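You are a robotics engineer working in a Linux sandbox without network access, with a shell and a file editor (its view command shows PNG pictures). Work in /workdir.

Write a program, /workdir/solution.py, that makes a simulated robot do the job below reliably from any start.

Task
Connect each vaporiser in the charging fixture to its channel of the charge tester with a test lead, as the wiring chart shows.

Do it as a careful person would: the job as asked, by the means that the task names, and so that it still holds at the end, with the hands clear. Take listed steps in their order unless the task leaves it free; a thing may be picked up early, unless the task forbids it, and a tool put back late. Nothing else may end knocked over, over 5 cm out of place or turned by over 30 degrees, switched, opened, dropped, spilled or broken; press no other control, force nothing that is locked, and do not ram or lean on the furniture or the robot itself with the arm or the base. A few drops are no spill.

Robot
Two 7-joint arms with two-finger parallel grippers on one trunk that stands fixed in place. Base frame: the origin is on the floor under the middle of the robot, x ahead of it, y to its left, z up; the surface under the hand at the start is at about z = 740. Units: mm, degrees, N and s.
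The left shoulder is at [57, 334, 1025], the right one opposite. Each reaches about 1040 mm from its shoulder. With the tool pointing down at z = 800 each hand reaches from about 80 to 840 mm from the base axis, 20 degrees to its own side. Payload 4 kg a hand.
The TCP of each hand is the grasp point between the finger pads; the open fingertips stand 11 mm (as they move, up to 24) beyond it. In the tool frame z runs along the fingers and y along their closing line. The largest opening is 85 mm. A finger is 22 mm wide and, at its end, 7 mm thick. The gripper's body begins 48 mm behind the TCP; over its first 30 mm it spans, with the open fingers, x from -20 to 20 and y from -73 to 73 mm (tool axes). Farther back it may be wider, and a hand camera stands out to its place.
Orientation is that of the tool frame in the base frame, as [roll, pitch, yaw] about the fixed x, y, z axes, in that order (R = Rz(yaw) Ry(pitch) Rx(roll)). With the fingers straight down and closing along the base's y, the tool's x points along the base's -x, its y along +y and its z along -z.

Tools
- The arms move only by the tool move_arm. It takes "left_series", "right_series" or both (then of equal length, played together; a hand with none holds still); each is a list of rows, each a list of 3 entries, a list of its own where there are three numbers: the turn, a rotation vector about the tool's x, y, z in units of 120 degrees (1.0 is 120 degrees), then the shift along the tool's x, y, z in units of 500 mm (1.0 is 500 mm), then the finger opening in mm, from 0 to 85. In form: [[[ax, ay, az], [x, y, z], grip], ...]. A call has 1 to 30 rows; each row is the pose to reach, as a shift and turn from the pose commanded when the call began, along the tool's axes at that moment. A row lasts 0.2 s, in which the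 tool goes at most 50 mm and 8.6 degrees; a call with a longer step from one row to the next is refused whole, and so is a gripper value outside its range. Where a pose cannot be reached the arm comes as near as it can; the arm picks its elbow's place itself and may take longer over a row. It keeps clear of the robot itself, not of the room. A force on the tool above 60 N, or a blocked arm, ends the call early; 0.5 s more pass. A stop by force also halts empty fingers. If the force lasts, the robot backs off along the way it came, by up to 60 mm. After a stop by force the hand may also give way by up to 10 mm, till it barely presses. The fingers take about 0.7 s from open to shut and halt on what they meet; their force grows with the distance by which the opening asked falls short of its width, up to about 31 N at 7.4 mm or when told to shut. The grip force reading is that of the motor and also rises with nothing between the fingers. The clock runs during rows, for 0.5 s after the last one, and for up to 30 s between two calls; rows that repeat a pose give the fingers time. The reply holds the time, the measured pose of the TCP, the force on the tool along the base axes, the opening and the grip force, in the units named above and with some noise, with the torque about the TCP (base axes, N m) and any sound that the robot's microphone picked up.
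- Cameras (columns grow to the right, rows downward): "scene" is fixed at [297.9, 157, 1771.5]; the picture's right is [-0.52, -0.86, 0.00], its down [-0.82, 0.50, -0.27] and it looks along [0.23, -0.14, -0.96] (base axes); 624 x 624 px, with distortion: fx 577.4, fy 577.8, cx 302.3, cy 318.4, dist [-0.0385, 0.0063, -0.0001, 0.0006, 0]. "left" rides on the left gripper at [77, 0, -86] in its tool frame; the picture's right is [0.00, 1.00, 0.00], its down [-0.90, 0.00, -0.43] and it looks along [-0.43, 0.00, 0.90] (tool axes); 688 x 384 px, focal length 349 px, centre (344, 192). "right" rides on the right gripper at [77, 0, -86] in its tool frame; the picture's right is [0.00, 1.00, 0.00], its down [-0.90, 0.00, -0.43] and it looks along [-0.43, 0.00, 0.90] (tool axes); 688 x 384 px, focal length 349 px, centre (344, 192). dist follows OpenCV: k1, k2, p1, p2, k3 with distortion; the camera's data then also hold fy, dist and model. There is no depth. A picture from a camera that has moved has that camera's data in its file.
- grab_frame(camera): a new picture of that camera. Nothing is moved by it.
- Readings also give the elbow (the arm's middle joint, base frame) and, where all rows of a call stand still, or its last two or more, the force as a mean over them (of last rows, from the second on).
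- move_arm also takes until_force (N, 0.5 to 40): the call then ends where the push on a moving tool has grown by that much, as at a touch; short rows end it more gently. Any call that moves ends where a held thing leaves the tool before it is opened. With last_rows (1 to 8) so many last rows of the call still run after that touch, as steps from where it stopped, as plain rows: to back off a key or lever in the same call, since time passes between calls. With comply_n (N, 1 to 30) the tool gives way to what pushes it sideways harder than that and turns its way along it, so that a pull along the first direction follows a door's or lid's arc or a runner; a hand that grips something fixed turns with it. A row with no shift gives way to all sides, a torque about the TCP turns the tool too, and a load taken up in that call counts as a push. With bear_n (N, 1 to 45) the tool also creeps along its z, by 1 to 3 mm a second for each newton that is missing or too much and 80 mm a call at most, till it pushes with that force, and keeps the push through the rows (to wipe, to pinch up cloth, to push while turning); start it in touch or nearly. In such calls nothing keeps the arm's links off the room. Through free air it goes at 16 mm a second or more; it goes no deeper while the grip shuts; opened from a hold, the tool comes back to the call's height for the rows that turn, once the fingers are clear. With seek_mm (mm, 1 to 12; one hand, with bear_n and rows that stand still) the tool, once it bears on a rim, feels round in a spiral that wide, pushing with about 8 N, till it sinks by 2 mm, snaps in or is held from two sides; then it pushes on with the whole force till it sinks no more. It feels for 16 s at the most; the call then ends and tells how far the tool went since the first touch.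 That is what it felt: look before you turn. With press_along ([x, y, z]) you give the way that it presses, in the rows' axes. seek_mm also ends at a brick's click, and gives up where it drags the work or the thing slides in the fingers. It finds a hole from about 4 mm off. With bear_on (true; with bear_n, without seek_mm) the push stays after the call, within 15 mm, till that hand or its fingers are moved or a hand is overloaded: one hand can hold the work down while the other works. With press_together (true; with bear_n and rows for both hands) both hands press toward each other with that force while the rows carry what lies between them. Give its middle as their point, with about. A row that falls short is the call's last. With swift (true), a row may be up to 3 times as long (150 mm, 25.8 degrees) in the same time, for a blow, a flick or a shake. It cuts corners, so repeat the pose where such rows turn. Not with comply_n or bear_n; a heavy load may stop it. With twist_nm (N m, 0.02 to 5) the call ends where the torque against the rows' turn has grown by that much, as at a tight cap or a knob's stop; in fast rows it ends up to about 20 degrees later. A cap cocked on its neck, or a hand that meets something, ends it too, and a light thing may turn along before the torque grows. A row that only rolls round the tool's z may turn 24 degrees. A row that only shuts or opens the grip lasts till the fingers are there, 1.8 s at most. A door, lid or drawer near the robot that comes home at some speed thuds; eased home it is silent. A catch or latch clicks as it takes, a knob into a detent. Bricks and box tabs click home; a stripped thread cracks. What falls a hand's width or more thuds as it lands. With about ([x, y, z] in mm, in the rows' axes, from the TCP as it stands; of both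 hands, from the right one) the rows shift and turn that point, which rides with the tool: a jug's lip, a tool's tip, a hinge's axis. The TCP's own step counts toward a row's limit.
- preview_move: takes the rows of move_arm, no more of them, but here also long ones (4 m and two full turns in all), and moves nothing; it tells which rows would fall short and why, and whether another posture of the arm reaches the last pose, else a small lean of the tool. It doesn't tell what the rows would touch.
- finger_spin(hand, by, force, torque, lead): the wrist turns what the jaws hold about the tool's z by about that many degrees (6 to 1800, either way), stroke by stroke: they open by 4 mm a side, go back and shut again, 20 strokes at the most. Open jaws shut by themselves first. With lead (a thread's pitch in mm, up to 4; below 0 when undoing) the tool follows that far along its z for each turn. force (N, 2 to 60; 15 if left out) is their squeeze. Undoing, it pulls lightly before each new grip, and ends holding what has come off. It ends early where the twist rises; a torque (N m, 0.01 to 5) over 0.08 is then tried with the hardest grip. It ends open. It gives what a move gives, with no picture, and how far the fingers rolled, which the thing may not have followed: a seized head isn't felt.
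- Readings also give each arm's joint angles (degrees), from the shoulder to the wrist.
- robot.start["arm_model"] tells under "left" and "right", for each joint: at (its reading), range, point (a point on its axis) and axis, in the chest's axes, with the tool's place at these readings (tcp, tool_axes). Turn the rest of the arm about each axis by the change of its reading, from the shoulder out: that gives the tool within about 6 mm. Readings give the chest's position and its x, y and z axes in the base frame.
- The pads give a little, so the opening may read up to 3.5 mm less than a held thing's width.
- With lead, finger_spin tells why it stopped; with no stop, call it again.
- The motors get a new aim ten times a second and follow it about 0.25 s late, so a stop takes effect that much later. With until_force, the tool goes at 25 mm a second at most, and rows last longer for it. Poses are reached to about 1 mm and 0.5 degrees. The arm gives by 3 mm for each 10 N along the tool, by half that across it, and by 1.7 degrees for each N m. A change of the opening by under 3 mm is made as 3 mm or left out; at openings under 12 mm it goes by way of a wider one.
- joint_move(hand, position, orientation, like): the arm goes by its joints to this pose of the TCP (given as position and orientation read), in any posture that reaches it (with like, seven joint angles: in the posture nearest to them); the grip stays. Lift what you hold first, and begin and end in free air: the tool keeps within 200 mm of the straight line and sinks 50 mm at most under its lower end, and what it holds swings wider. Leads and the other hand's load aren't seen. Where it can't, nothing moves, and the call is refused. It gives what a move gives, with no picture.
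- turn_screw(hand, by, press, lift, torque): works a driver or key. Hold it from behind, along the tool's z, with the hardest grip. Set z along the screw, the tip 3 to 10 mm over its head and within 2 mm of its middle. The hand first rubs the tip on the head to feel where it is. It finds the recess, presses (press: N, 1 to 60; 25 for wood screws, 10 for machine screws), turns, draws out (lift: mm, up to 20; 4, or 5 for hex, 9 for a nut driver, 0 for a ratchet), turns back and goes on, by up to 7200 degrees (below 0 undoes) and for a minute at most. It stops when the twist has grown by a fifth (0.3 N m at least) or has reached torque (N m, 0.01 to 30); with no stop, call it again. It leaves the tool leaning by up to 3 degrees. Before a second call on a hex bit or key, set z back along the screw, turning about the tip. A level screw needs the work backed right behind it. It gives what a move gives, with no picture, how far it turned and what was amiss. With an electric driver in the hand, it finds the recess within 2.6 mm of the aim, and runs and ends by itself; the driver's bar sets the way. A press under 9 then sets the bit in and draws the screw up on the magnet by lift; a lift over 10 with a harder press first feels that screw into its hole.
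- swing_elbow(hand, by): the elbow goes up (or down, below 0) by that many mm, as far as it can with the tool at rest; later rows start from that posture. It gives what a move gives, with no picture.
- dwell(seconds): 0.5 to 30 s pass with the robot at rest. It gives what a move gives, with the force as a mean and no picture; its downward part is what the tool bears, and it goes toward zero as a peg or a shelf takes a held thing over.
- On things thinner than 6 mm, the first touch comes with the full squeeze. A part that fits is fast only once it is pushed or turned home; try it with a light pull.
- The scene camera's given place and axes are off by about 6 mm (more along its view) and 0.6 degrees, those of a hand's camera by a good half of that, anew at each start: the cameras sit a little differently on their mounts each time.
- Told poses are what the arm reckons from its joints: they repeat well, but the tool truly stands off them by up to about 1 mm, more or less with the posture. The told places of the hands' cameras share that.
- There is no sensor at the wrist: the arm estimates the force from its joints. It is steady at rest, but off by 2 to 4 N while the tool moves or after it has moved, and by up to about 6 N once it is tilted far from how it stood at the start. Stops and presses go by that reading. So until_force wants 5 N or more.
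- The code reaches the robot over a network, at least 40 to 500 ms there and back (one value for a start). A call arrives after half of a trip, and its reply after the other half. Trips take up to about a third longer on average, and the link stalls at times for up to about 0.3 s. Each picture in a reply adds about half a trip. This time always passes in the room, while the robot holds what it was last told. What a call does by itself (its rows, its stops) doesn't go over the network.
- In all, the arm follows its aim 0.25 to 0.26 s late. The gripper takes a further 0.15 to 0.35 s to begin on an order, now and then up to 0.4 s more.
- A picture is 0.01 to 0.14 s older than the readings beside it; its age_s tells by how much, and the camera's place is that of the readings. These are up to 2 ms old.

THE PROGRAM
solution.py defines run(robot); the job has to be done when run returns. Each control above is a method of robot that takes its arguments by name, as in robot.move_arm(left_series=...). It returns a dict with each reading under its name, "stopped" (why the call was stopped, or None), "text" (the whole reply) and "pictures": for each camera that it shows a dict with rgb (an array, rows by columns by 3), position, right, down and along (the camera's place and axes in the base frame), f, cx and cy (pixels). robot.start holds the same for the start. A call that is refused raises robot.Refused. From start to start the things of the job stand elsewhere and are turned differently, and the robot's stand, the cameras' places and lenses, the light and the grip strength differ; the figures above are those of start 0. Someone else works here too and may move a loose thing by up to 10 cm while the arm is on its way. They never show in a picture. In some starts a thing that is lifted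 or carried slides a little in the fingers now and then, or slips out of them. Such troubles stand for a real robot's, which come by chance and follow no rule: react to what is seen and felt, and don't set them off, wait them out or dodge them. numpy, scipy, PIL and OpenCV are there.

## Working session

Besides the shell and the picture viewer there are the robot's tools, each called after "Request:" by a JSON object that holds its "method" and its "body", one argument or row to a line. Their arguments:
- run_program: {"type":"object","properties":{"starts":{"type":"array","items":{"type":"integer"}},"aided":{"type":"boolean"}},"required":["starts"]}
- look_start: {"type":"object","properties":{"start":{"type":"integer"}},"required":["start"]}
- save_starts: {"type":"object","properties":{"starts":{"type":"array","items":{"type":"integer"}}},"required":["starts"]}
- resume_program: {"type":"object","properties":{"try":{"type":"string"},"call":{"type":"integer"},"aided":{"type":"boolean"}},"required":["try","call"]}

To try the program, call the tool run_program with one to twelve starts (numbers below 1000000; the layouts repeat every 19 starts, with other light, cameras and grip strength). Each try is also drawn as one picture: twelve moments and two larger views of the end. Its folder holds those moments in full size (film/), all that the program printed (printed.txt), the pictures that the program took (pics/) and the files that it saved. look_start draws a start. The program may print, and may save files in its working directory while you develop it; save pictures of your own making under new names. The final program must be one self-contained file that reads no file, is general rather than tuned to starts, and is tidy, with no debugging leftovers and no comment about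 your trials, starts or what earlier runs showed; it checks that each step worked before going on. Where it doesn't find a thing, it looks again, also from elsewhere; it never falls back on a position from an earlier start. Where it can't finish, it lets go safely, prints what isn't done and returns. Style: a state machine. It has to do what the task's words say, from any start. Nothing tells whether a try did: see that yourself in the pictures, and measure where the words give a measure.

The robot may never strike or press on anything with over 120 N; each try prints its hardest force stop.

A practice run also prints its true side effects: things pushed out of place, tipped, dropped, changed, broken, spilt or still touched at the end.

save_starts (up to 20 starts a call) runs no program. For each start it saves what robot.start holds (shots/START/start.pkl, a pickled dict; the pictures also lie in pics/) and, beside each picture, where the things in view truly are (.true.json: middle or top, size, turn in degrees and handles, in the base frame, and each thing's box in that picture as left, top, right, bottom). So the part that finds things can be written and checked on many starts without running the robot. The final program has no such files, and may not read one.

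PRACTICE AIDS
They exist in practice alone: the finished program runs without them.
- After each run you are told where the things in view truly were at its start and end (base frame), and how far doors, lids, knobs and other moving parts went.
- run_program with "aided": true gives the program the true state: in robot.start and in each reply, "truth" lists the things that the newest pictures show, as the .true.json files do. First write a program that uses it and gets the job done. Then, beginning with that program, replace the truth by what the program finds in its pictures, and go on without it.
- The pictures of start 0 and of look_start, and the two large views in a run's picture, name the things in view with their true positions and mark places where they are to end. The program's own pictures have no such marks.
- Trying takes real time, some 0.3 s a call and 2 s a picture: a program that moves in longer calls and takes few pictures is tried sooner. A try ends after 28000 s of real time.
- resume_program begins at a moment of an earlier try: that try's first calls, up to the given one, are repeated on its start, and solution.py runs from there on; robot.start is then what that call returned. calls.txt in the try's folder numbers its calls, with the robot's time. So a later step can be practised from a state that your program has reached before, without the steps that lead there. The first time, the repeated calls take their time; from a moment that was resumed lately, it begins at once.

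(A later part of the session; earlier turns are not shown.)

```bash
cd /workdir && ls && wc -l src/*.py dev/*.py && cat build && cat src/a_rig.py src/b_calib.py
```

```text
__pycache__
build
dev
pics
py
runs
shots
solution.py
src
start0
v
   211 src/a_rig.py
    87 src/b_calib.py
   248 src/c_bench.py
   211 src/d_leads.py
   120 src/e_room.py
   474 src/f_job.py
    58 dev/base.py
    30 dev/collect.py
  1351 dev/core.py
    21 dev/data.py
    31 dev/geo.py
    25 dev/mont.py
    22 dev/rec.py
    67 dev/tail.py
  2956 total
#!/bin/bash
cd /workdir
if [ "$1" = final ]; then cat src/*.py > solution.py; else (cat src/*.py dev/rec.py; echo "_DBG=${1:-1}; _LEADS=${2:-9}; _SURVEYS=${3:-12}"; cat dev/tail.py) > solution.py; fi
python3 -m py_compile solution.py && (python3 -m pyflakes solution.py 2>/dev/null | grep -v redefin; true)
import itertools
import math
from dataclasses import dataclass

import cv2
import numpy as np
from scipy import ndimage, optimize
from scipy.spatial.transform import Rotation

HANDS = ("left", "right")
SIDE = {"left": 1.0, "right": -1.0}
UP = np.array([0.0, 0.0, 1.0])

# Hand camera as drawn: its place in the tool frame, and its right, down and along axes.
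CAMERA_PLACE = np.array([77.0, 0.0, -86.4])
CAMERA_AXES = np.array([[0.0, 1.0, 0.0], [-0.90256, 0.0, -0.43056], [-0.43056, 0.0, 0.90256]])
CAMERA_LEAN = 25.5


# ---------------------------------------------------------------- geometry

def unit(heading):
    """Level unit vector for a heading in degrees."""
    return np.array([math.cos(math.radians(heading)), math.sin(math.radians(heading)), 0.0])


def heading_of(vector):
    return math.degrees(math.atan2(vector[1], vector[0]))


def wrap(angle):
    return (angle + 180.0) % 360.0 - 180.0


@dataclass
class Pose:
    """A tool pose. At zero angles the fingers point down and the camera looks ahead along +x;
    yaw turns that view, tilt swings the fingers toward it and roll swings them to its left."""
    place: np.ndarray
    yaw: float = 0.0
    tilt: float = 0.0
    roll: float = 0.0

    def __post_init__(self):
        self.place = np.array(self.place, float)

    @property
    def matrix(self):
        turn = Rotation.from_euler("ZXY", [self.yaw, self.roll, -self.tilt], degrees=True)
        return turn.as_matrix() @ np.diag([-1.0, 1.0, -1.0])

    def to_base(self, point):
        return self.place + np.asarray(point) @ self.matrix.T

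    def to_tool(self, point):
        return (np.asarray(point) - self.place) @ self.matrix

    def shifted(self, by):
        return Pose(self.place + by, self.yaw, self.tilt, self.roll)

    def toward(self, other, share):
        mine, its = (np.r_[p.place, p.yaw, p.tilt, p.roll] for p in (self, other))
        mix = mine + share * (its - mine)
        return Pose(mix[:3], *mix[3:])


def wrist_yaw(hand, heading):
    """The heading as an angle within the turning range of that wrist."""
    middle = 115.0 * SIDE[hand]
    return middle + wrap(heading - middle)


class View:
    """A picture with the place and axes of the camera that took it."""

    def __init__(self, rgb, place, axes, focal, centre, tool=None, opening=None):
        self.rgb, self.place, self.axes, self.focal, self.centre = rgb, place, axes, focal, centre
        self.tool, self.opening = tool, opening

    def project(self, points):
        local = (np.asarray(points, float) - self.place) @ self.axes.T
        return self.centre + self.focal * local[..., :2] / np.maximum(local[..., 2:], 1e-3)

    def rays(self, pixels):
        flat = (np.asarray(pixels, float) - self.centre) / self.focal
        return np.concatenate([flat, np.ones_like(flat[..., :1])], -1) @ self.axes

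    def meet(self, pixels, normal, offset):
        """Where the pixels' rays meet the plane normal . x = offset."""
        rays = self.rays(pixels)
        return self.place + rays * ((offset - self.place @ normal) / (rays @ normal))[..., None]

    def sample(self, image, points):
        """Values of an image of this view at points in space; NaN outside the picture."""
        pixels = self.project(points).astype(np.float32)
        return cv2.remap(image.astype(np.float32), pixels[..., 0], pixels[..., 1], cv2.INTER_LINEAR,
                         borderMode=cv2.BORDER_CONSTANT, borderValue=(np.nan,) * 4)


# ---------------------------------------------------------------- the robot

REST = np.array([430.0, 190.0, 1085.0])
REST_JOINTS = [5.0, 15.0, -27.0, 82.0, 7.0, 84.0, 150.0]


class Rig:
    """Moves, grips and looks in terms of base-frame poses."""

    def __init__(self, robot):
        self.robot = robot
        self.reading = robot.start
        self.opening = {hand: 85.0 for hand in HANDS}
        self.mount = {hand: (CAMERA_PLACE, CAMERA_AXES) for hand in HANDS}

    def pose(self, hand):
        matrix = Rotation.from_euler("xyz", self.reading[hand + "_orientation"], degrees=True).as_matrix()
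        turn = Rotation.from_matrix(matrix @ np.diag([-1.0, 1.0, -1.0]))
        yaw, roll, lean = turn.as_euler("ZXY", degrees=True)
        return Pose(self.reading[hand + "_position"], wrist_yaw(hand, yaw), -lean, roll)

    def force(self, hand):
        return np.array(self.reading[hand + "_wrist_force"], float)

    def width(self, hand):
        return self.reading[hand + "_gripper_width"]

    def heard(self, sound):
        return sound in str(self.reading.get("heard") or "")

    def settle(self):
        self.reading = self.robot.dwell(seconds=0.5)

    def move(self, paths, step=45.0, hold=0, **options):
        """Takes each named hand through its pose or list of poses. True if all of them got there."""
        paths = {hand: path if isinstance(path, list) else [path] for hand, path in paths.items()}
        trail = {hand: [self.pose(hand)] for hand in paths}
        for leg in range(max(map(len, paths.values()))):
            ends = {hand: (trail[hand][-1], path[min(leg, len(path) - 1)]) for hand, path in paths.items()}
            rows = max(self._rows_between(a, b, step) for a, b in ends.values())
            for hand, (a, b) in ends.items():
                trail[hand] += [a.toward(b, k / rows) for k in range(1, rows + 1)]
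        trail = {hand: poses[1:] + poses[-1:] * hold for hand, poses in trail.items()}
        while all(trail.values()):
            series = {hand: self._rows(hand, poses) for hand, poses in trail.items()}
            count = min(map(len, series.values()))
            series = {hand + "_series": rows[:count] for hand, rows in series.items()}
            self.reading = self.robot.move_arm(**series, **options)
            if self.reading["stopped"] or not all(self.is_at(hand, poses[count - 1]) for hand, poses in trail.items()):
                return False
            trail = {hand: poses[count:] for hand, poses in trail.items()}
        return True

    def is_at(self, hand, pose):
        now = self.pose(hand)
        turn = Rotation.from_matrix(now.matrix.T @ pose.matrix).magnitude()
        return np.linalg.norm(now.place - pose.place) < 15.0 and math.degrees(turn) < 6.0

    def trim(self, poses):
        """Takes out what is left of the miss after a longer move."""
        for _ in range(2):
            off = {hand: pose for hand, pose in poses.items() if np.abs(self.pose(hand).place - pose.place).max() > 0.35}
            if off:
                self.move(off)

    def rest(self, hand):
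        """Brings a raised hand to its resting place, with the arm in its usual posture."""
        place = REST * [1.0, SIDE[hand], 1.0]
        try:
            self.reading = self.robot.joint_move(hand=hand, position=place.tolist(), orientation=[180.0, 0.0, 180.0],
                                                 like=REST_JOINTS)
        except self.robot.Refused:
            self.move({hand: Pose(place)})

    def contorted(self, hand):
        joints = self.reading[hand + "_joint angles"]
        return abs(joints[2]) > 85.0 or abs(joints[4]) > 100.0 or joints[5] < 0.0

    @staticmethod
    def _rows_between(a, b, step):
        turn = abs(a.yaw - b.yaw) ** 2 + (abs(a.tilt - b.tilt) + abs(a.roll - b.roll)) ** 2
        return max(1, math.ceil(np.linalg.norm(a.place - b.place) / step), math.ceil(math.sqrt(turn) / 7.0))

    def _rows(self, hand, poses):
        """Rows for as many of the poses as one call can hold."""
        now, rows = self.pose(hand), []
        for pose in poses[:30]:
            turn = Rotation.from_matrix(now.matrix.T @ pose.matrix).as_rotvec(degrees=True) / 120.0
            shift = now.to_tool(pose.place) / 500.0
            if max(np.linalg.norm(turn), np.linalg.norm(shift)) > 1.0:
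                break
            rows.append([turn.tolist(), shift.tolist(), float(self.opening[hand])])
        return rows

    def grip(self, openings):
        """Sets finger openings with the arms at rest."""
        self.opening.update(openings)
        series = {hand + "_series": [[[0, 0, 0], [0, 0, 0], float(width)]] for hand, width in openings.items()}
        self.reading = self.robot.move_arm(**series)

    def look(self, hand):
        picture = self.robot.grab_frame(camera=hand)["pictures"][hand]
        pose, (place, axes) = self.pose(hand), self.mount[hand]
        centre = np.array([picture["cx"], picture["cy"]], float) - 0.5
        return View(np.asarray(picture["rgb"]), pose.to_base(place), axes @ pose.matrix.T, picture["f"], centre,
                    pose, self.width(hand))


def camera_pose(place, yaw, lean):
    """The tool pose that puts the hand camera at a place, looking `lean` degrees up from straight down."""
    pose = Pose(place, yaw, lean - CAMERA_LEAN)
    return pose.shifted(-pose.matrix @ CAMERA_PLACE)


# ---------------------------------------------------------------- fitting outlines

def edge_points(start, end, count):
    """Points spread along a straight edge, and its direction at each."""
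    start, end = np.array(start, float), np.array(end, float)
    points = start + np.linspace(0.0, 1.0, count)[:, None] * (end - start)
    return points, np.tile((end - start) / np.linalg.norm(end - start), (count, 1))


def edge_normals(view, points, directions, inside):
    """Pixels of edge points, and the unit normals there that lead away from the points `inside`."""
    pixels = view.project(points)
    tangent = view.project(points + 0.1 * directions) - pixels
    normals = tangent[:, ::-1] * [1.0, -1.0] / np.linalg.norm(tangent, axis=1, keepdims=True)
    outward = np.sign(np.sum(normals * (pixels - view.project(inside)), axis=1, keepdims=True))
    return pixels, normals * outward


def values_at(image, pixels):
    return ndimage.map_coordinates(image, [pixels[..., 1], pixels[..., 0]], order=1, mode="nearest")


def steepest_rise(image, pixels, normals, reach):
    """For each pixel, the place along its normal where the image rises fastest, and that slope."""
    steps = np.arange(-reach - 1.5, reach + 1.51, 0.25)
    profile = values_at(image, pixels[:, None] + steps[None, :, None] * normals[:, None])
    slope = 4.0 * ndimage.gaussian_filter1d(profile, 2.5, axis=1, order=1, mode="nearest")[:, 5:-5]
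    rows, peak = np.arange(len(pixels)), slope[:, 1:-1].argmax(axis=1) + 1
    before, top, after = (slope[rows, peak + k] for k in (-1, 0, 1))
    nudge = np.clip(0.5 * (before - after) / np.minimum(before - 2.0 * top + after, -1e-9), -1.0, 1.0)
    return pixels + (steps[5:-5][peak] + 0.25 * nudge)[:, None] * normals, top


# ---------------------------------------------------------------- camera mounts

def fingertip(opening):
    """How far the fingertips stand beyond the TCP at an opening."""
    return 11.0 - 44.17 + math.sqrt(57.49 ** 2 - (opening / 2.0 - 5.7) ** 2)


def pad_outline(opening):
    """Edges of both finger pads that stand against the background: points, directions, inner points."""
    tip, parts = fingertip(opening), []
    for side in (-1.0, 1.0):
        face = side * (0.493 * opening + 0.1)
        for start, end, count in (((-9.5, face, tip - 31), (-9.5, face, tip - 4), 14),
                                  ((-5.5, face, tip), (7, face, tip), 10),
                                  ((10, face + side, tip), (10, face + 5.5 * side, tip), 8)):
            parts.append(edge_points(start, end, count) + (np.tile([0.0, face + 3 * side, tip - 10], (count, 1)),))
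    return [np.concatenate(column) for column in zip(*parts)]


def fit_mount(shots):
    """Camera place and axes in the tool frame from (view, opening) shots of the fingers over the mat.
    Returns None where the outline doesn't fit."""
    def camera(change, view):
        axes = Rotation.from_rotvec(change[3:6], degrees=True).as_matrix() @ CAMERA_AXES
        return View(None, CAMERA_PLACE + change[:3], axes, view.focal, view.centre)

    def misses(change):
        gaps = [np.sum((camera(change, view).project(pad_outline(opening + change[6 + k])[0]) - found) * normals, 1)
                for k, ((view, opening), (found, normals)) in enumerate(zip(shots, edges))]
        return np.concatenate(gaps + [change[:3] / 3.0, change[3:6] / 0.25, change[6:] / 0.3])

    images = [3.0 * view.rgb[..., 1] - 2.0 * view.rgb[..., 0] for view, _ in shots]
    change = np.zeros(6 + len(shots))
    shifts = np.mgrid[-9:10, -9:10, -9:10].reshape(3, -1).T.astype(float)
    contrast = 0.0
    for (view, opening), image in zip(shots, images):
        points, directions, inside = pad_outline(opening)
        normals = edge_normals(camera(change, view), points, directions, inside)[1]
        pixels = camera(change, view).project(points - shifts[:, None])
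        rise = values_at(image, pixels + 2.5 * normals) - values_at(image, pixels - 2.5 * normals)
        contrast = contrast + np.minimum(rise, 120.0).sum(axis=1)
    change[:3] = shifts[contrast.argmax()]
    for reach in (5.0, 3.0, 2.0):
        edges = []
        for (view, opening), image in zip(shots, images):
            pixels, normals = edge_normals(camera(change, view), *pad_outline(opening))
            edges.append((steepest_rise(image, pixels, normals, reach)[0], normals))
        change = optimize.least_squares(misses, change, loss="soft_l1", f_scale=0.7).x
    if np.mean(np.abs(misses(change)) < 0.8) < 0.7:
        return None
    fitted = camera(change, shots[0][0])
    return fitted.place, fitted.axes
```

```bash
cd /workdir && cat src/f_job.py
```

```text
# ---------------------------------------------------------------- pairing plugs

UNTRACED = 60.0         # cost of pairing two plugs whose cable can't be followed
UNPAIRED = 70.0


@dataclass
class Lead:
    """The plugs taken to be on one cable, by kind; one of them may not have been found."""
    plugs: dict
    sure: bool = False


def pair_plugs(mat_map, smalls, larges, strangers):
    """Sorts plugs into leads by following their cables. `strangers` lists pairs of places known not to be joined."""
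    costs = np.full((len(smalls) + len(larges),) * 2, UNPAIRED)
    for i, small in enumerate(smalls):
        for j, (large, cost) in enumerate(zip(larges, mat_map.trace(small, larges))):
            tried = any(np.abs(pair - [small.place, large.place]).max() < 15.0 for pair in strangers)
            if not tried and np.linalg.norm(small.place - large.place) < SPAN + 8.0:
                costs[i, j] = min(cost, UNTRACED)
    best = optimize.linear_sum_assignment(costs)
    leads = []
    for i, j in zip(*best):
        if costs[i, j] < UNPAIRED:
            others = costs.copy()
            others[i, j] = UNPAIRED
            margin = others[optimize.linear_sum_assignment(others)].sum() - costs[best].sum()
            leads.append(Lead({SMALL: smalls[i], LARGE: larges[j]}, margin > 40.0))
    paired = [plug for lead in leads for plug in lead.plugs.values()]
    return leads + [Lead({plug.kind: plug}) for plug in smalls + larges if plug not in paired and plug.score > 0.7]


# ---------------------------------------------------------------- the job

@dataclass
class Hold:
    """A plug between the fingers: how it was taken, and where its middle is in the tool frame."""
    grasp: Grasp
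    inside: np.ndarray

    def pose(self, place, heading):
        """The tool pose that holds the plug level at a place. A plug turns only a little with leaning pads."""
        taken = self.grasp.pose
        pose = Pose(place, wrist_yaw(self.grasp.plug.kind.hand, heading), taken.tilt, 0.7 * taken.roll)
        return pose.shifted(-pose.matrix @ self.inside)


class Job:
    """The state machine. Each state is a method that returns the next one."""

    def __init__(self, robot):
        self.rig = Rig(robot)
        self.rough = None           # rough middle of the vaporiser sockets
        self.rows = {}              # kind -> Row
        self.colours = self.figures = None
        self.links = []             # what the chart asks for: kind -> socket index
        self.seated = {kind: set() for kind in KINDS}
        self.room = self.lead = self.link = None
        self.grasps, self.holds = {}, {}
        self.strangers = []         # pairs of places whose plugs proved not to be on one cable
        self.misses = []            # places where a plug couldn't be taken
        self.surveys = self.regrasps = 0
        self.trouble = None

    def work(self):
        state = self.begin
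        while state is not None:
            state = state()

    def fail(self, trouble):
        self.trouble = trouble
        return self.finish

    @property
    def level(self):
        return np.mean([row.mat for row in self.rows.values()]) if len(self.rows) == 2 else BENCH_HEIGHT

    @property
    def open_links(self):
        return [link for link in self.links if any(index not in self.seated[kind] for kind, index in link.items())]

    # ---- finding things

    def begin(self):
        for hand in HANDS:
            self.rig.rest(hand)
        return self.find_bench

    def find_bench(self):
        for x, y in ((300, 170), (300, 350), (330, -20), (420, 170), (420, 380), (260, 60)):
            self.rig.move({"left": camera_pose([x, y, 1110.0], 0.0, 46.0),
                           "right": camera_pose([300.0, min(y - 380.0, -190.0), 1110.0], 0.0, 46.0)}, hold=1)
            self.rough = find_fixture(self.rig.look("left"))
            if self.rough is not None:
                self.rough[1] -= SMALL.pitch / 2.0
                return self.calibrate
        return self.fail("the charging fixture wasn't found")

    def survey_poses(self, shift=(0.0, 0.0)):
        """Pairs of poses from which the hand cameras look straight down on the mat, from its left to its right."""
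        x, y = (self.rows[SMALL].middle if self.rows else self.rough)[:2] + shift
        return [{"left": camera_pose([x - 150.0, y + left, self.level + 210.0], 90.0, 0.0),
                 "right": camera_pose([x - 150.0, y + right, self.level + 210.0], -90.0, 0.0)}
                for left, right in ((160.0, -290.0), (30.0, -420.0), (-100.0, -550.0))]

    def calibrate(self):
        """Finds how each hand camera sits from where it sees its own fingers."""
        todo = list(HANDS)
        for poses in self.survey_poses()[1:] + self.survey_poses((-40.0, -40.0)):
            self.rig.move(poses)
            shots = {hand: [] for hand in todo}
            for opening in (30.0, 85.0):
                self.rig.grip(dict.fromkeys(todo, opening))
                for hand in todo:
                    shots[hand].append((self.rig.look(hand), opening))
            for hand in shots:
                mount = fit_mount(shots[hand])
                if mount is not None:
                    self.rig.mount[hand] = mount
                    todo.remove(hand)
            if not todo:
                return self.find_sockets
        return self.fail("the hand cameras couldn't be calibrated")

    def find_sockets(self):
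        near = {SMALL: self.rough, LARGE: self.rough - [0.0, 285.0, 0.0]}
        for back, aside in ((130.0, 0.0), (130.0, 0.0), (145.0, 20.0), (125.0, -25.0), (160.0, -50.0), (150.0, 60.0)):
            places = {kind: near[kind] + [-back, aside, 150.0] for kind in KINDS}
            self.rig.move({kind.hand: camera_pose(places[kind], 0.0, 45.0) for kind in KINDS}, hold=1)
            self.rig.settle()
            for kind in (kind for kind in KINDS if kind not in self.rows):
                view = self.rig.look(kind.hand)
                row = find_row(view, kind, near[kind])
                if row is None:
                    continue
                centred, near[kind] = np.linalg.norm(row.middle - near[kind]) < 20.0, row.middle
                if kind is SMALL:
                    marks = self.colours = vaporiser_colours(view, row)
                else:
                    marks = self.figures = channel_figures(view, row)
                if centred and marks is not None:
                    self.rows[kind] = row
            if len(self.rows) == 2:
                return self.read_wiring
        return self.fail("the sockets weren't found")

    def read_wiring(self):
        x, y = self.rows[LARGE].middle[:2]
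        for back, aside, lean in ((120, 105, 68), (120, 55, 72), (120, 165, 72), (150, 105, 62), (90, 0, 66), (150, 200, 76)):
            place = np.array([x - back, y + aside, self.level + 320.0])
            self.rig.move({"right": camera_pose(place, 0.0, lean), "left": Pose([430.0, place[1] + 330.0, 1030.0])}, hold=1)
            wiring = read_chart(self.rig.look("right"), self.figures)
            if wiring is not None:
                # From the inside out, so that the loops keep off the plugs that still lie on the mat.
                self.links = [{SMALL: index, LARGE: wiring[name]} for index, name in enumerate(self.colours)][::-1]
                self.rig.move({"right": Pose([430.0, y - 100.0, 1030.0])})
                return self.survey
        return self.fail("the wiring chart couldn't be read")

    def raise_hands(self, hands=HANDS):
        """Lifts hands above everything on the bench."""
        rises = {hand: self.level + 150.0 - self.rig.pose(hand).place[2] for hand in hands}
        poses = {hand: self.rig.pose(hand).shifted(rise * UP) for hand, rise in rises.items() if rise > 15.0}
        if poses:
            self.rig.move(poses)

    def survey(self):
        """Maps the mat with the loose leads on it; each time from a slightly different place."""
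        self.surveys += 1
        if self.surveys > 24:
            return self.fail("no lead could be taken and plugged in")
        self.raise_hands()
        self.rig.opening = dict.fromkeys(HANDS, 85.0)
        views = []
        for poses in self.survey_poses(((0.0, 0.0), (-12.0, 20.0), (12.0, -20.0))[len(self.misses) % 3]):
            if not self.rig.move(poses, hold=1) or any(map(self.rig.contorted, HANDS)):
                self.raise_hands()
                for hand in HANDS:
                    self.rig.rest(hand)
                self.rig.move(poses, hold=1)
            views += [self.rig.look(hand) for hand in HANDS]
        middle = np.round(self.rows[SMALL].middle[:2])
        self.room = Room(MatMap(views, middle - [345.0, 680.0], middle + [80.0, 210.0], self.level), self.rows, self.seated)
        return self.choose

    def choose(self):
        """Picks the lead to deal with next: those near the sockets first, before loops come to lie over them.
        A lead with only one plug that can be taken is towed by that one."""
        found = self.room.map.plugs(self.room.floor)
        smalls, larges = ([plug for plug in found if plug.kind is kind][:len(self.open_links)] for kind in KINDS)
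        face, choices = self.rows[SMALL].middle[0], []
        for lead in pair_plugs(self.room.map, smalls, larges, self.strangers):
            grasps = {kind: self.room.plan_grasp(plug) for kind, plug in lead.plugs.items()}
            costs = {kind: grasp.cost + 35.0 * sum(np.linalg.norm(grasp.plug.place - miss) < 15.0 for miss in self.misses)
                     for kind, grasp in grasps.items() if grasp is not None}
            places = [plug.place for plug in lead.plugs.values()]
            gap = face - max(place[0] for place in places) if len(places) == 2 else 30.0
            if len(costs) == 2 and places[0][1] - places[1][1] > HANDS_APART:
                choices.append((gap + sum(costs.values()), lead, grasps))
            for kind, cost in costs.items():
                choices.append((gap + cost + (45.0 if gap < 70.0 else 100.0), lead, {kind: grasps[kind]}))
        if not choices:
            self.misses.append(np.zeros(3))
            return self.survey
        _, self.lead, self.grasps = min(choices, key=lambda choice: choice[0])
        self.link, self.regrasps = self.open_links[0], 0
        return self.pick

    # ---- taking a lead

    def pick(self):
        """Looks at the chosen plugs again from close above, and takes them."""
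        rig = self.rig
        rig.opening.update({kind.hand: 50.0 for kind in self.grasps})
        above = {kind.hand: grasp.pose.shifted(70.0 * UP) for kind, grasp in self.grasps.items()}
        if not rig.move({hand: [pose.shifted(50.0 * UP), pose] for hand, pose in above.items()}, hold=1):
            return self.missed(self.grasps)
        for kind, grasp in self.grasps.items():
            plug, place = grasp.plug, np.round(grasp.plug.place[:2])
            close_up = MatMap([rig.look(kind.hand)], place - 55.0, place + 55.0, self.level)
            reach, swing = (12.0, 40) if self.regrasps else (4.0, 8)
            plug = fit_plug(close_up.views[0], close_up.whites[0], kind, plug.place,
                            plug.heading + np.arange(-swing, swing + 1, 8), reach)
            grasp = self.room.plan_grasp(plug, close_up) if plug.score > 0.6 else None
            if grasp is None:
                return self.missed([kind])
            self.grasps[kind] = grasp
        blocked = self.take(self.grasps)
        if blocked:
            return self.missed(blocked)
        if self.regrasps:
            return self.carry
        return self.lift if len(self.holds) == 2 else self.tow

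    def take(self, grasps):
        """Lowers the fingers around plugs and shuts them. Returns the kinds for which that failed."""
        rig, poses = self.rig, {kind.hand: grasp.pose for kind, grasp in grasps.items()}
        rig.grip({kind.hand: grasp.opening for kind, grasp in grasps.items()})
        start = {hand: pose.shifted(45.0 * UP) for hand, pose in poses.items()}
        rig.move(start)
        rig.trim(start)
        rig.move({hand: pose.shifted(2.5 * UP) for hand, pose in poses.items()}, step=5.0, until_force=7.0)
        if any(rig.pose(hand).place[2] > pose.place[2] + 4.5 for hand, pose in poses.items()):
            return list(grasps)
        rig.move(poses)
        rig.trim({hand: pose for hand, pose in poses.items() if not pose.roll})
        rig.grip(dict.fromkeys(poses, 0.0))
        failed = [kind for kind in grasps if not self.gripping(kind)]
        if failed:
            rig.grip({kind.hand: grasp.opening for kind, grasp in grasps.items()})
        else:
            self.holds.update({kind: Hold(grasp, rig.pose(kind.hand).to_tool(grasp.plug.place) * [1.0, 0.0, 1.0])
                               for kind, grasp in grasps.items()})
        return failed

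    def gripping(self, kind):
        """Whether a hand has its plug, and nothing more, between its fingers."""
        return abs(self.rig.width(kind.hand) - kind.width) < 1.2

    def held_place(self, kind):
        return self.rig.pose(kind.hand).to_base(self.holds[kind].inside)

    def missed(self, kinds):
        self.misses += [self.grasps[kind].plug.place for kind in kinds]
        self.raise_hands([kind.hand for kind in self.grasps])
        return self.clear_up

    def lift(self):
        """Raises the lead and draws it clear of the sockets. If in doubt, a light tug shows that it is one lead."""
        rig = self.rig
        small, large = (self.holds[kind].grasp.plug.place for kind in KINDS)
        middle = (small + large) / 2.0
        middle[[0, 2]] = np.clip(middle[0], 340.0, self.rows[SMALL].middle[0] - 85.0), self.level + 45.0

        def stretched(span):
            return {kind.hand: hold.pose(middle + [0.0, SIDE[kind.hand] * span / 2.0, 0.0], 90.0 * SIDE[kind.hand])
                    for kind, hold in self.holds.items()}

        slack = stretched(SPAN - 45.0)
        rig.move({hand: [rig.pose(hand).shifted(25.0 * UP), pose] for hand, pose in slack.items()}, step=25.0)
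        if not self.lead.sure and all(map(self.gripping, KINDS)):
            rig.move(stretched(SPAN - 18.0))
            apart = rig.move(stretched(SPAN + 18.0), step=2.0, until_force=6.0)
            rig.move(slack)
            if apart:
                self.strangers.append(np.array([self.set_down(kind, self.holds[kind].grasp.plug.place, anchor).place
                                                for kind, anchor in ((SMALL, large), (LARGE, small))]))
                return self.clear_up
        return self.carry if all(map(self.gripping, KINDS)) else self.clear_up

    def tow(self):
        """Draws a lead by the plug in hand until its other plug lies in the open."""
        rig, (kind, hold) = self.rig, next(iter(self.holds.items()))
        held, other = hold.grasp.plug, LARGE if kind is SMALL else SMALL
        stuck = self.lead.plugs.get(other)
        if stuck is None:
            place = [self.rows[other].middle[0] - 15.0, held.place[1] + SIDE[other.hand] * (SPAN - 20.0), held.place[2]]
            stuck = Plug(other, np.array(place), 90.0 * SIDE[other.hand])
        end, freed = self.room.plan_tow(held, stuck)
        if end is None:
            self.misses.append(held.place)
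            return self.clear_up
        way = (end - stuck.place) * [1.0, 1.0, 0.0]
        inward = (stuck.place - held.place) / np.linalg.norm(stuck.place - held.place)
        slack = stuck.place + (TOW_SPAN - 15.0) * way / np.linalg.norm(way) + TOW_HEIGHT * UP
        raised = rig.pose(kind.hand).shifted(25.0 * UP)
        rig.move({kind.hand: [raised, raised.shifted(40.0 * inward + [-30.0, 0.0, 85.0]), hold.pose(slack, heading_of(way))]}, step=25.0)
        rig.move({kind.hand: hold.pose(end, heading_of(way))}, step=5.0, until_force=10.0)
        if self.gripping(kind):
            self.set_down(kind, held.place, freed)
        return self.clear_up

    # ---- plugging it in

    def before_socket(self, kind, gap, up=0.0, left=0.0):
        """The pose that holds a plug's nose so far before its socket."""
        row = self.rows[kind]
        place = self.seat(kind, self.link[kind]).point(-kind.nose - gap, left) + up * UP
        return self.holds[kind].pose(place, row.heading)

    def seat(self, kind, index):
        """A plug as it sits in a socket."""
        row = self.rows[kind]
        place = row.socket(index) - kind.length / 2.0 * unit(row.heading)
        return Plug(kind, np.r_[place[:2], self.level + SOCKET_HEIGHT], row.heading)

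    def carry(self):
        rig, poses = self.rig, {kind.hand: self.before_socket(kind, 50.0, 50.0) for kind in self.holds}
        if len(poses) == 2:
            poses["right"].place[1] = min(poses["right"].place[1], poses["left"].place[1] - 200.0)
        paths = {hand: [rig.pose(hand).shifted((pose.place[2] - rig.pose(hand).place[2]) * UP), pose] for hand, pose in poses.items()}
        arrived = rig.move(paths, step=25.0)
        return self.insert if arrived and all(map(self.gripping, self.holds)) else self.clear_up

    @property
    def in_turn(self):
        """The kind of plug to be plugged in next."""
        return SMALL if SMALL in self.holds else LARGE

    def push_home(self, kind, up, left, force):
        """One straight push at a socket. True if the plug snapped in."""
        rig, hand = self.rig, kind.hand
        start = self.before_socket(kind, 5.0, up, left)
        rig.move({hand: start})
        rig.trim({hand: start})
        rig.move({hand: start.shifted((16.0 + force / 1.8) * unit(self.rows[kind].heading))}, step=2.0, until_force=force)
        return rig.heard("snap")

    def insert(self):
        rig, kind = self.rig, self.in_turn
        rig.move({kind.hand: self.before_socket(kind, 12.0, 25.0)}, step=25.0)
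        offsets = ((0, 0), (2, 0), (-2, 0)) + (((0, 1.8), (0, -1.8)) if self.regrasps else ())
        for up, left in offsets:
            if not self.gripping(kind):
                break
            if self.push_home(kind, up, left, 38.0 if self.regrasps > 1 else 28.0):
                return self.release
            rig.move({kind.hand: rig.pose(kind.hand).shifted(-10.0 * unit(self.rows[kind].heading))})
        rig.move({kind.hand: [self.before_socket(kind, 12.0, 25.0), self.before_socket(kind, 50.0, 50.0)]})
        return self.regrasp if self.regrasps < 3 and all(map(self.gripping, self.holds)) else self.clear_up

    def let_go_of(self, kind):
        """Opens the fingers just enough to leave a seated plug, and lifts them away."""
        self.rig.grip({kind.hand: kind.width + 9.0})
        del self.holds[kind]
        pose = self.rig.pose(kind.hand).shifted([-5.0, 0.0, 45.0])
        self.rig.move({kind.hand: [pose, pose.shifted([-40.0, 70.0 * SIDE[kind.hand], 70.0])]})

    def release(self):
        kind = self.in_turn
        self.seated[kind].add(self.link[kind])
        self.let_go_of(kind)
        return self.insert if self.holds else self.clear_up

    # ---- when something has gone amiss

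    def far_end(self, kind):
        """Where the other end of the lead in this hand is, or was last known to be."""
        other = LARGE if kind is SMALL else SMALL
        if other in self.holds:
            return self.held_place(other)
        return self.seat(other, self.link[other]).point(-30.0)

    def set_down(self, kind, wanted, anchor):
        """Lays a held plug on a free spot of the mat, and returns it as it should lie there."""
        rig, hold = self.rig, self.holds.pop(kind)
        spot = self.room.free_spot(hold.grasp.plug, wanted, anchor)
        pose, now = hold.pose(spot.place, spot.heading), rig.pose(kind.hand)
        over = pose.shifted(max(now.place[2] - pose.place[2], 45.0) * UP)
        rig.move({kind.hand: [over, pose.shifted(20.0 * UP)]}, step=25.0)
        rig.move({kind.hand: pose}, step=4.0, until_force=7.0)
        rig.grip({kind.hand: kind.width + 8.0})
        rig.move({kind.hand: rig.pose(kind.hand).shifted(80.0 * UP)})
        return spot

    def roomy_place(self, kind):
        return self.rows[kind].middle + [-130.0, 60.0 * SIDE[kind.hand], 0.0]

    def regrasp(self):
        """A plug that won't go in may have shifted in the fingers: lays it flat to take it afresh."""
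        kind = self.in_turn
        self.regrasps += 1
        grasp = self.room.plan_grasp(self.set_down(kind, self.roomy_place(kind), self.far_end(kind)))
        self.grasps = {kind: grasp}
        return self.clear_up if grasp is None else self.pick

    def clear_up(self):
        """Leaves the hands empty and every lead either connected or loose."""
        for kind in list(self.holds):
            if self.gripping(kind):
                self.set_down(kind, self.roomy_place(kind), self.far_end(kind))
            else:
                self.rig.grip({kind.hand: 30.0})
                self.raise_hands([kind.hand])
                del self.holds[kind]
        for self.link in self.open_links:
            if any(index in self.seated[kind] for kind, index in self.link.items()):
                return self.unplug
        return self.survey if self.open_links else self.inspect

    def take_seated(self, kind, index):
        """Shuts the fingers on a plug in its socket. False if none is there."""
        self.raise_hands()
        plug, other = self.seat(kind, index), (LARGE if kind is SMALL else SMALL).hand
        pose = Pose(plug.point(-kind.setback) + (fingertip(kind.width) - 3.5) * UP, plug.heading)
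        aside = Pose([pose.place[0] - 120.0, pose.place[1] + 330.0 * SIDE[other], self.level + 200.0], 45.0 * SIDE[other])
        self.rig.move({kind.hand: pose.shifted([-10.0, 0.0, 100.0]), other: aside})
        return not self.take({kind: Grasp(plug, pose, kind.width + 9.0, 0.0)})

    def unplug(self):
        """Frees the one seated end of a lead, so that the lead can be taken as a whole again."""
        kind = SMALL if self.link[SMALL] in self.seated[SMALL] else LARGE
        self.seated[kind].discard(self.link[kind])
        if not self.take_seated(kind, self.link[kind]):
            self.raise_hands()
            return self.clear_up
        self.rig.move({kind.hand: self.before_socket(kind, 25.0)}, step=4.0)
        self.rig.move({kind.hand: self.before_socket(kind, 50.0, 50.0)}, step=25.0)
        return self.clear_up

    # ---- the end

    def inspect(self):
        """Looks down on both rows. A plug that doesn't look home is felt for and pushed."""
        rig = self.rig
        self.raise_hands()
        rig.opening = dict.fromkeys(HANDS, 85.0)
        doubtful = [(kind, index) for kind in KINDS for index in self.seated[kind]]
        for aside in (15.0, 55.0):
            rig.move({kind.hand: camera_pose(row.middle + [-60.0, aside * SIDE[kind.hand], 210.0], 90.0 * SIDE[kind.hand], 0.0)
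                      for kind, row in self.rows.items()}, hold=1)
            views = {kind: rig.look(kind.hand) for kind in KINDS}
            doubtful = [(kind, index) for kind, index in doubtful if not looks_seated(views[kind], self.seat(kind, index))]
            if not doubtful:
                break
        for kind, index in doubtful:
            if self.take_seated(kind, index):
                rig.move({kind.hand: rig.pose(kind.hand).shifted(24.0 * unit(self.rows[kind].heading))}, step=2.0, until_force=28.0)
                self.let_go_of(kind)
            else:
                self.seated[kind].discard(index)
        return self.clear_up if self.open_links else self.finish

    def finish(self):
        """Takes the hands away and tells what is left undone."""
        self.raise_hands()
        self.rig.move({hand: Pose([400.0, 240.0 * SIDE[hand], self.level + 280.0], 30.0 * SIDE[hand]) for hand in HANDS})
        if self.trouble:
            names = [self.colours[link[SMALL]] for link in self.open_links] if self.links else ["all"]
            print(f"Not done: {self.trouble}. Vaporisers not connected: {', '.join(names)}.")
        return None
```

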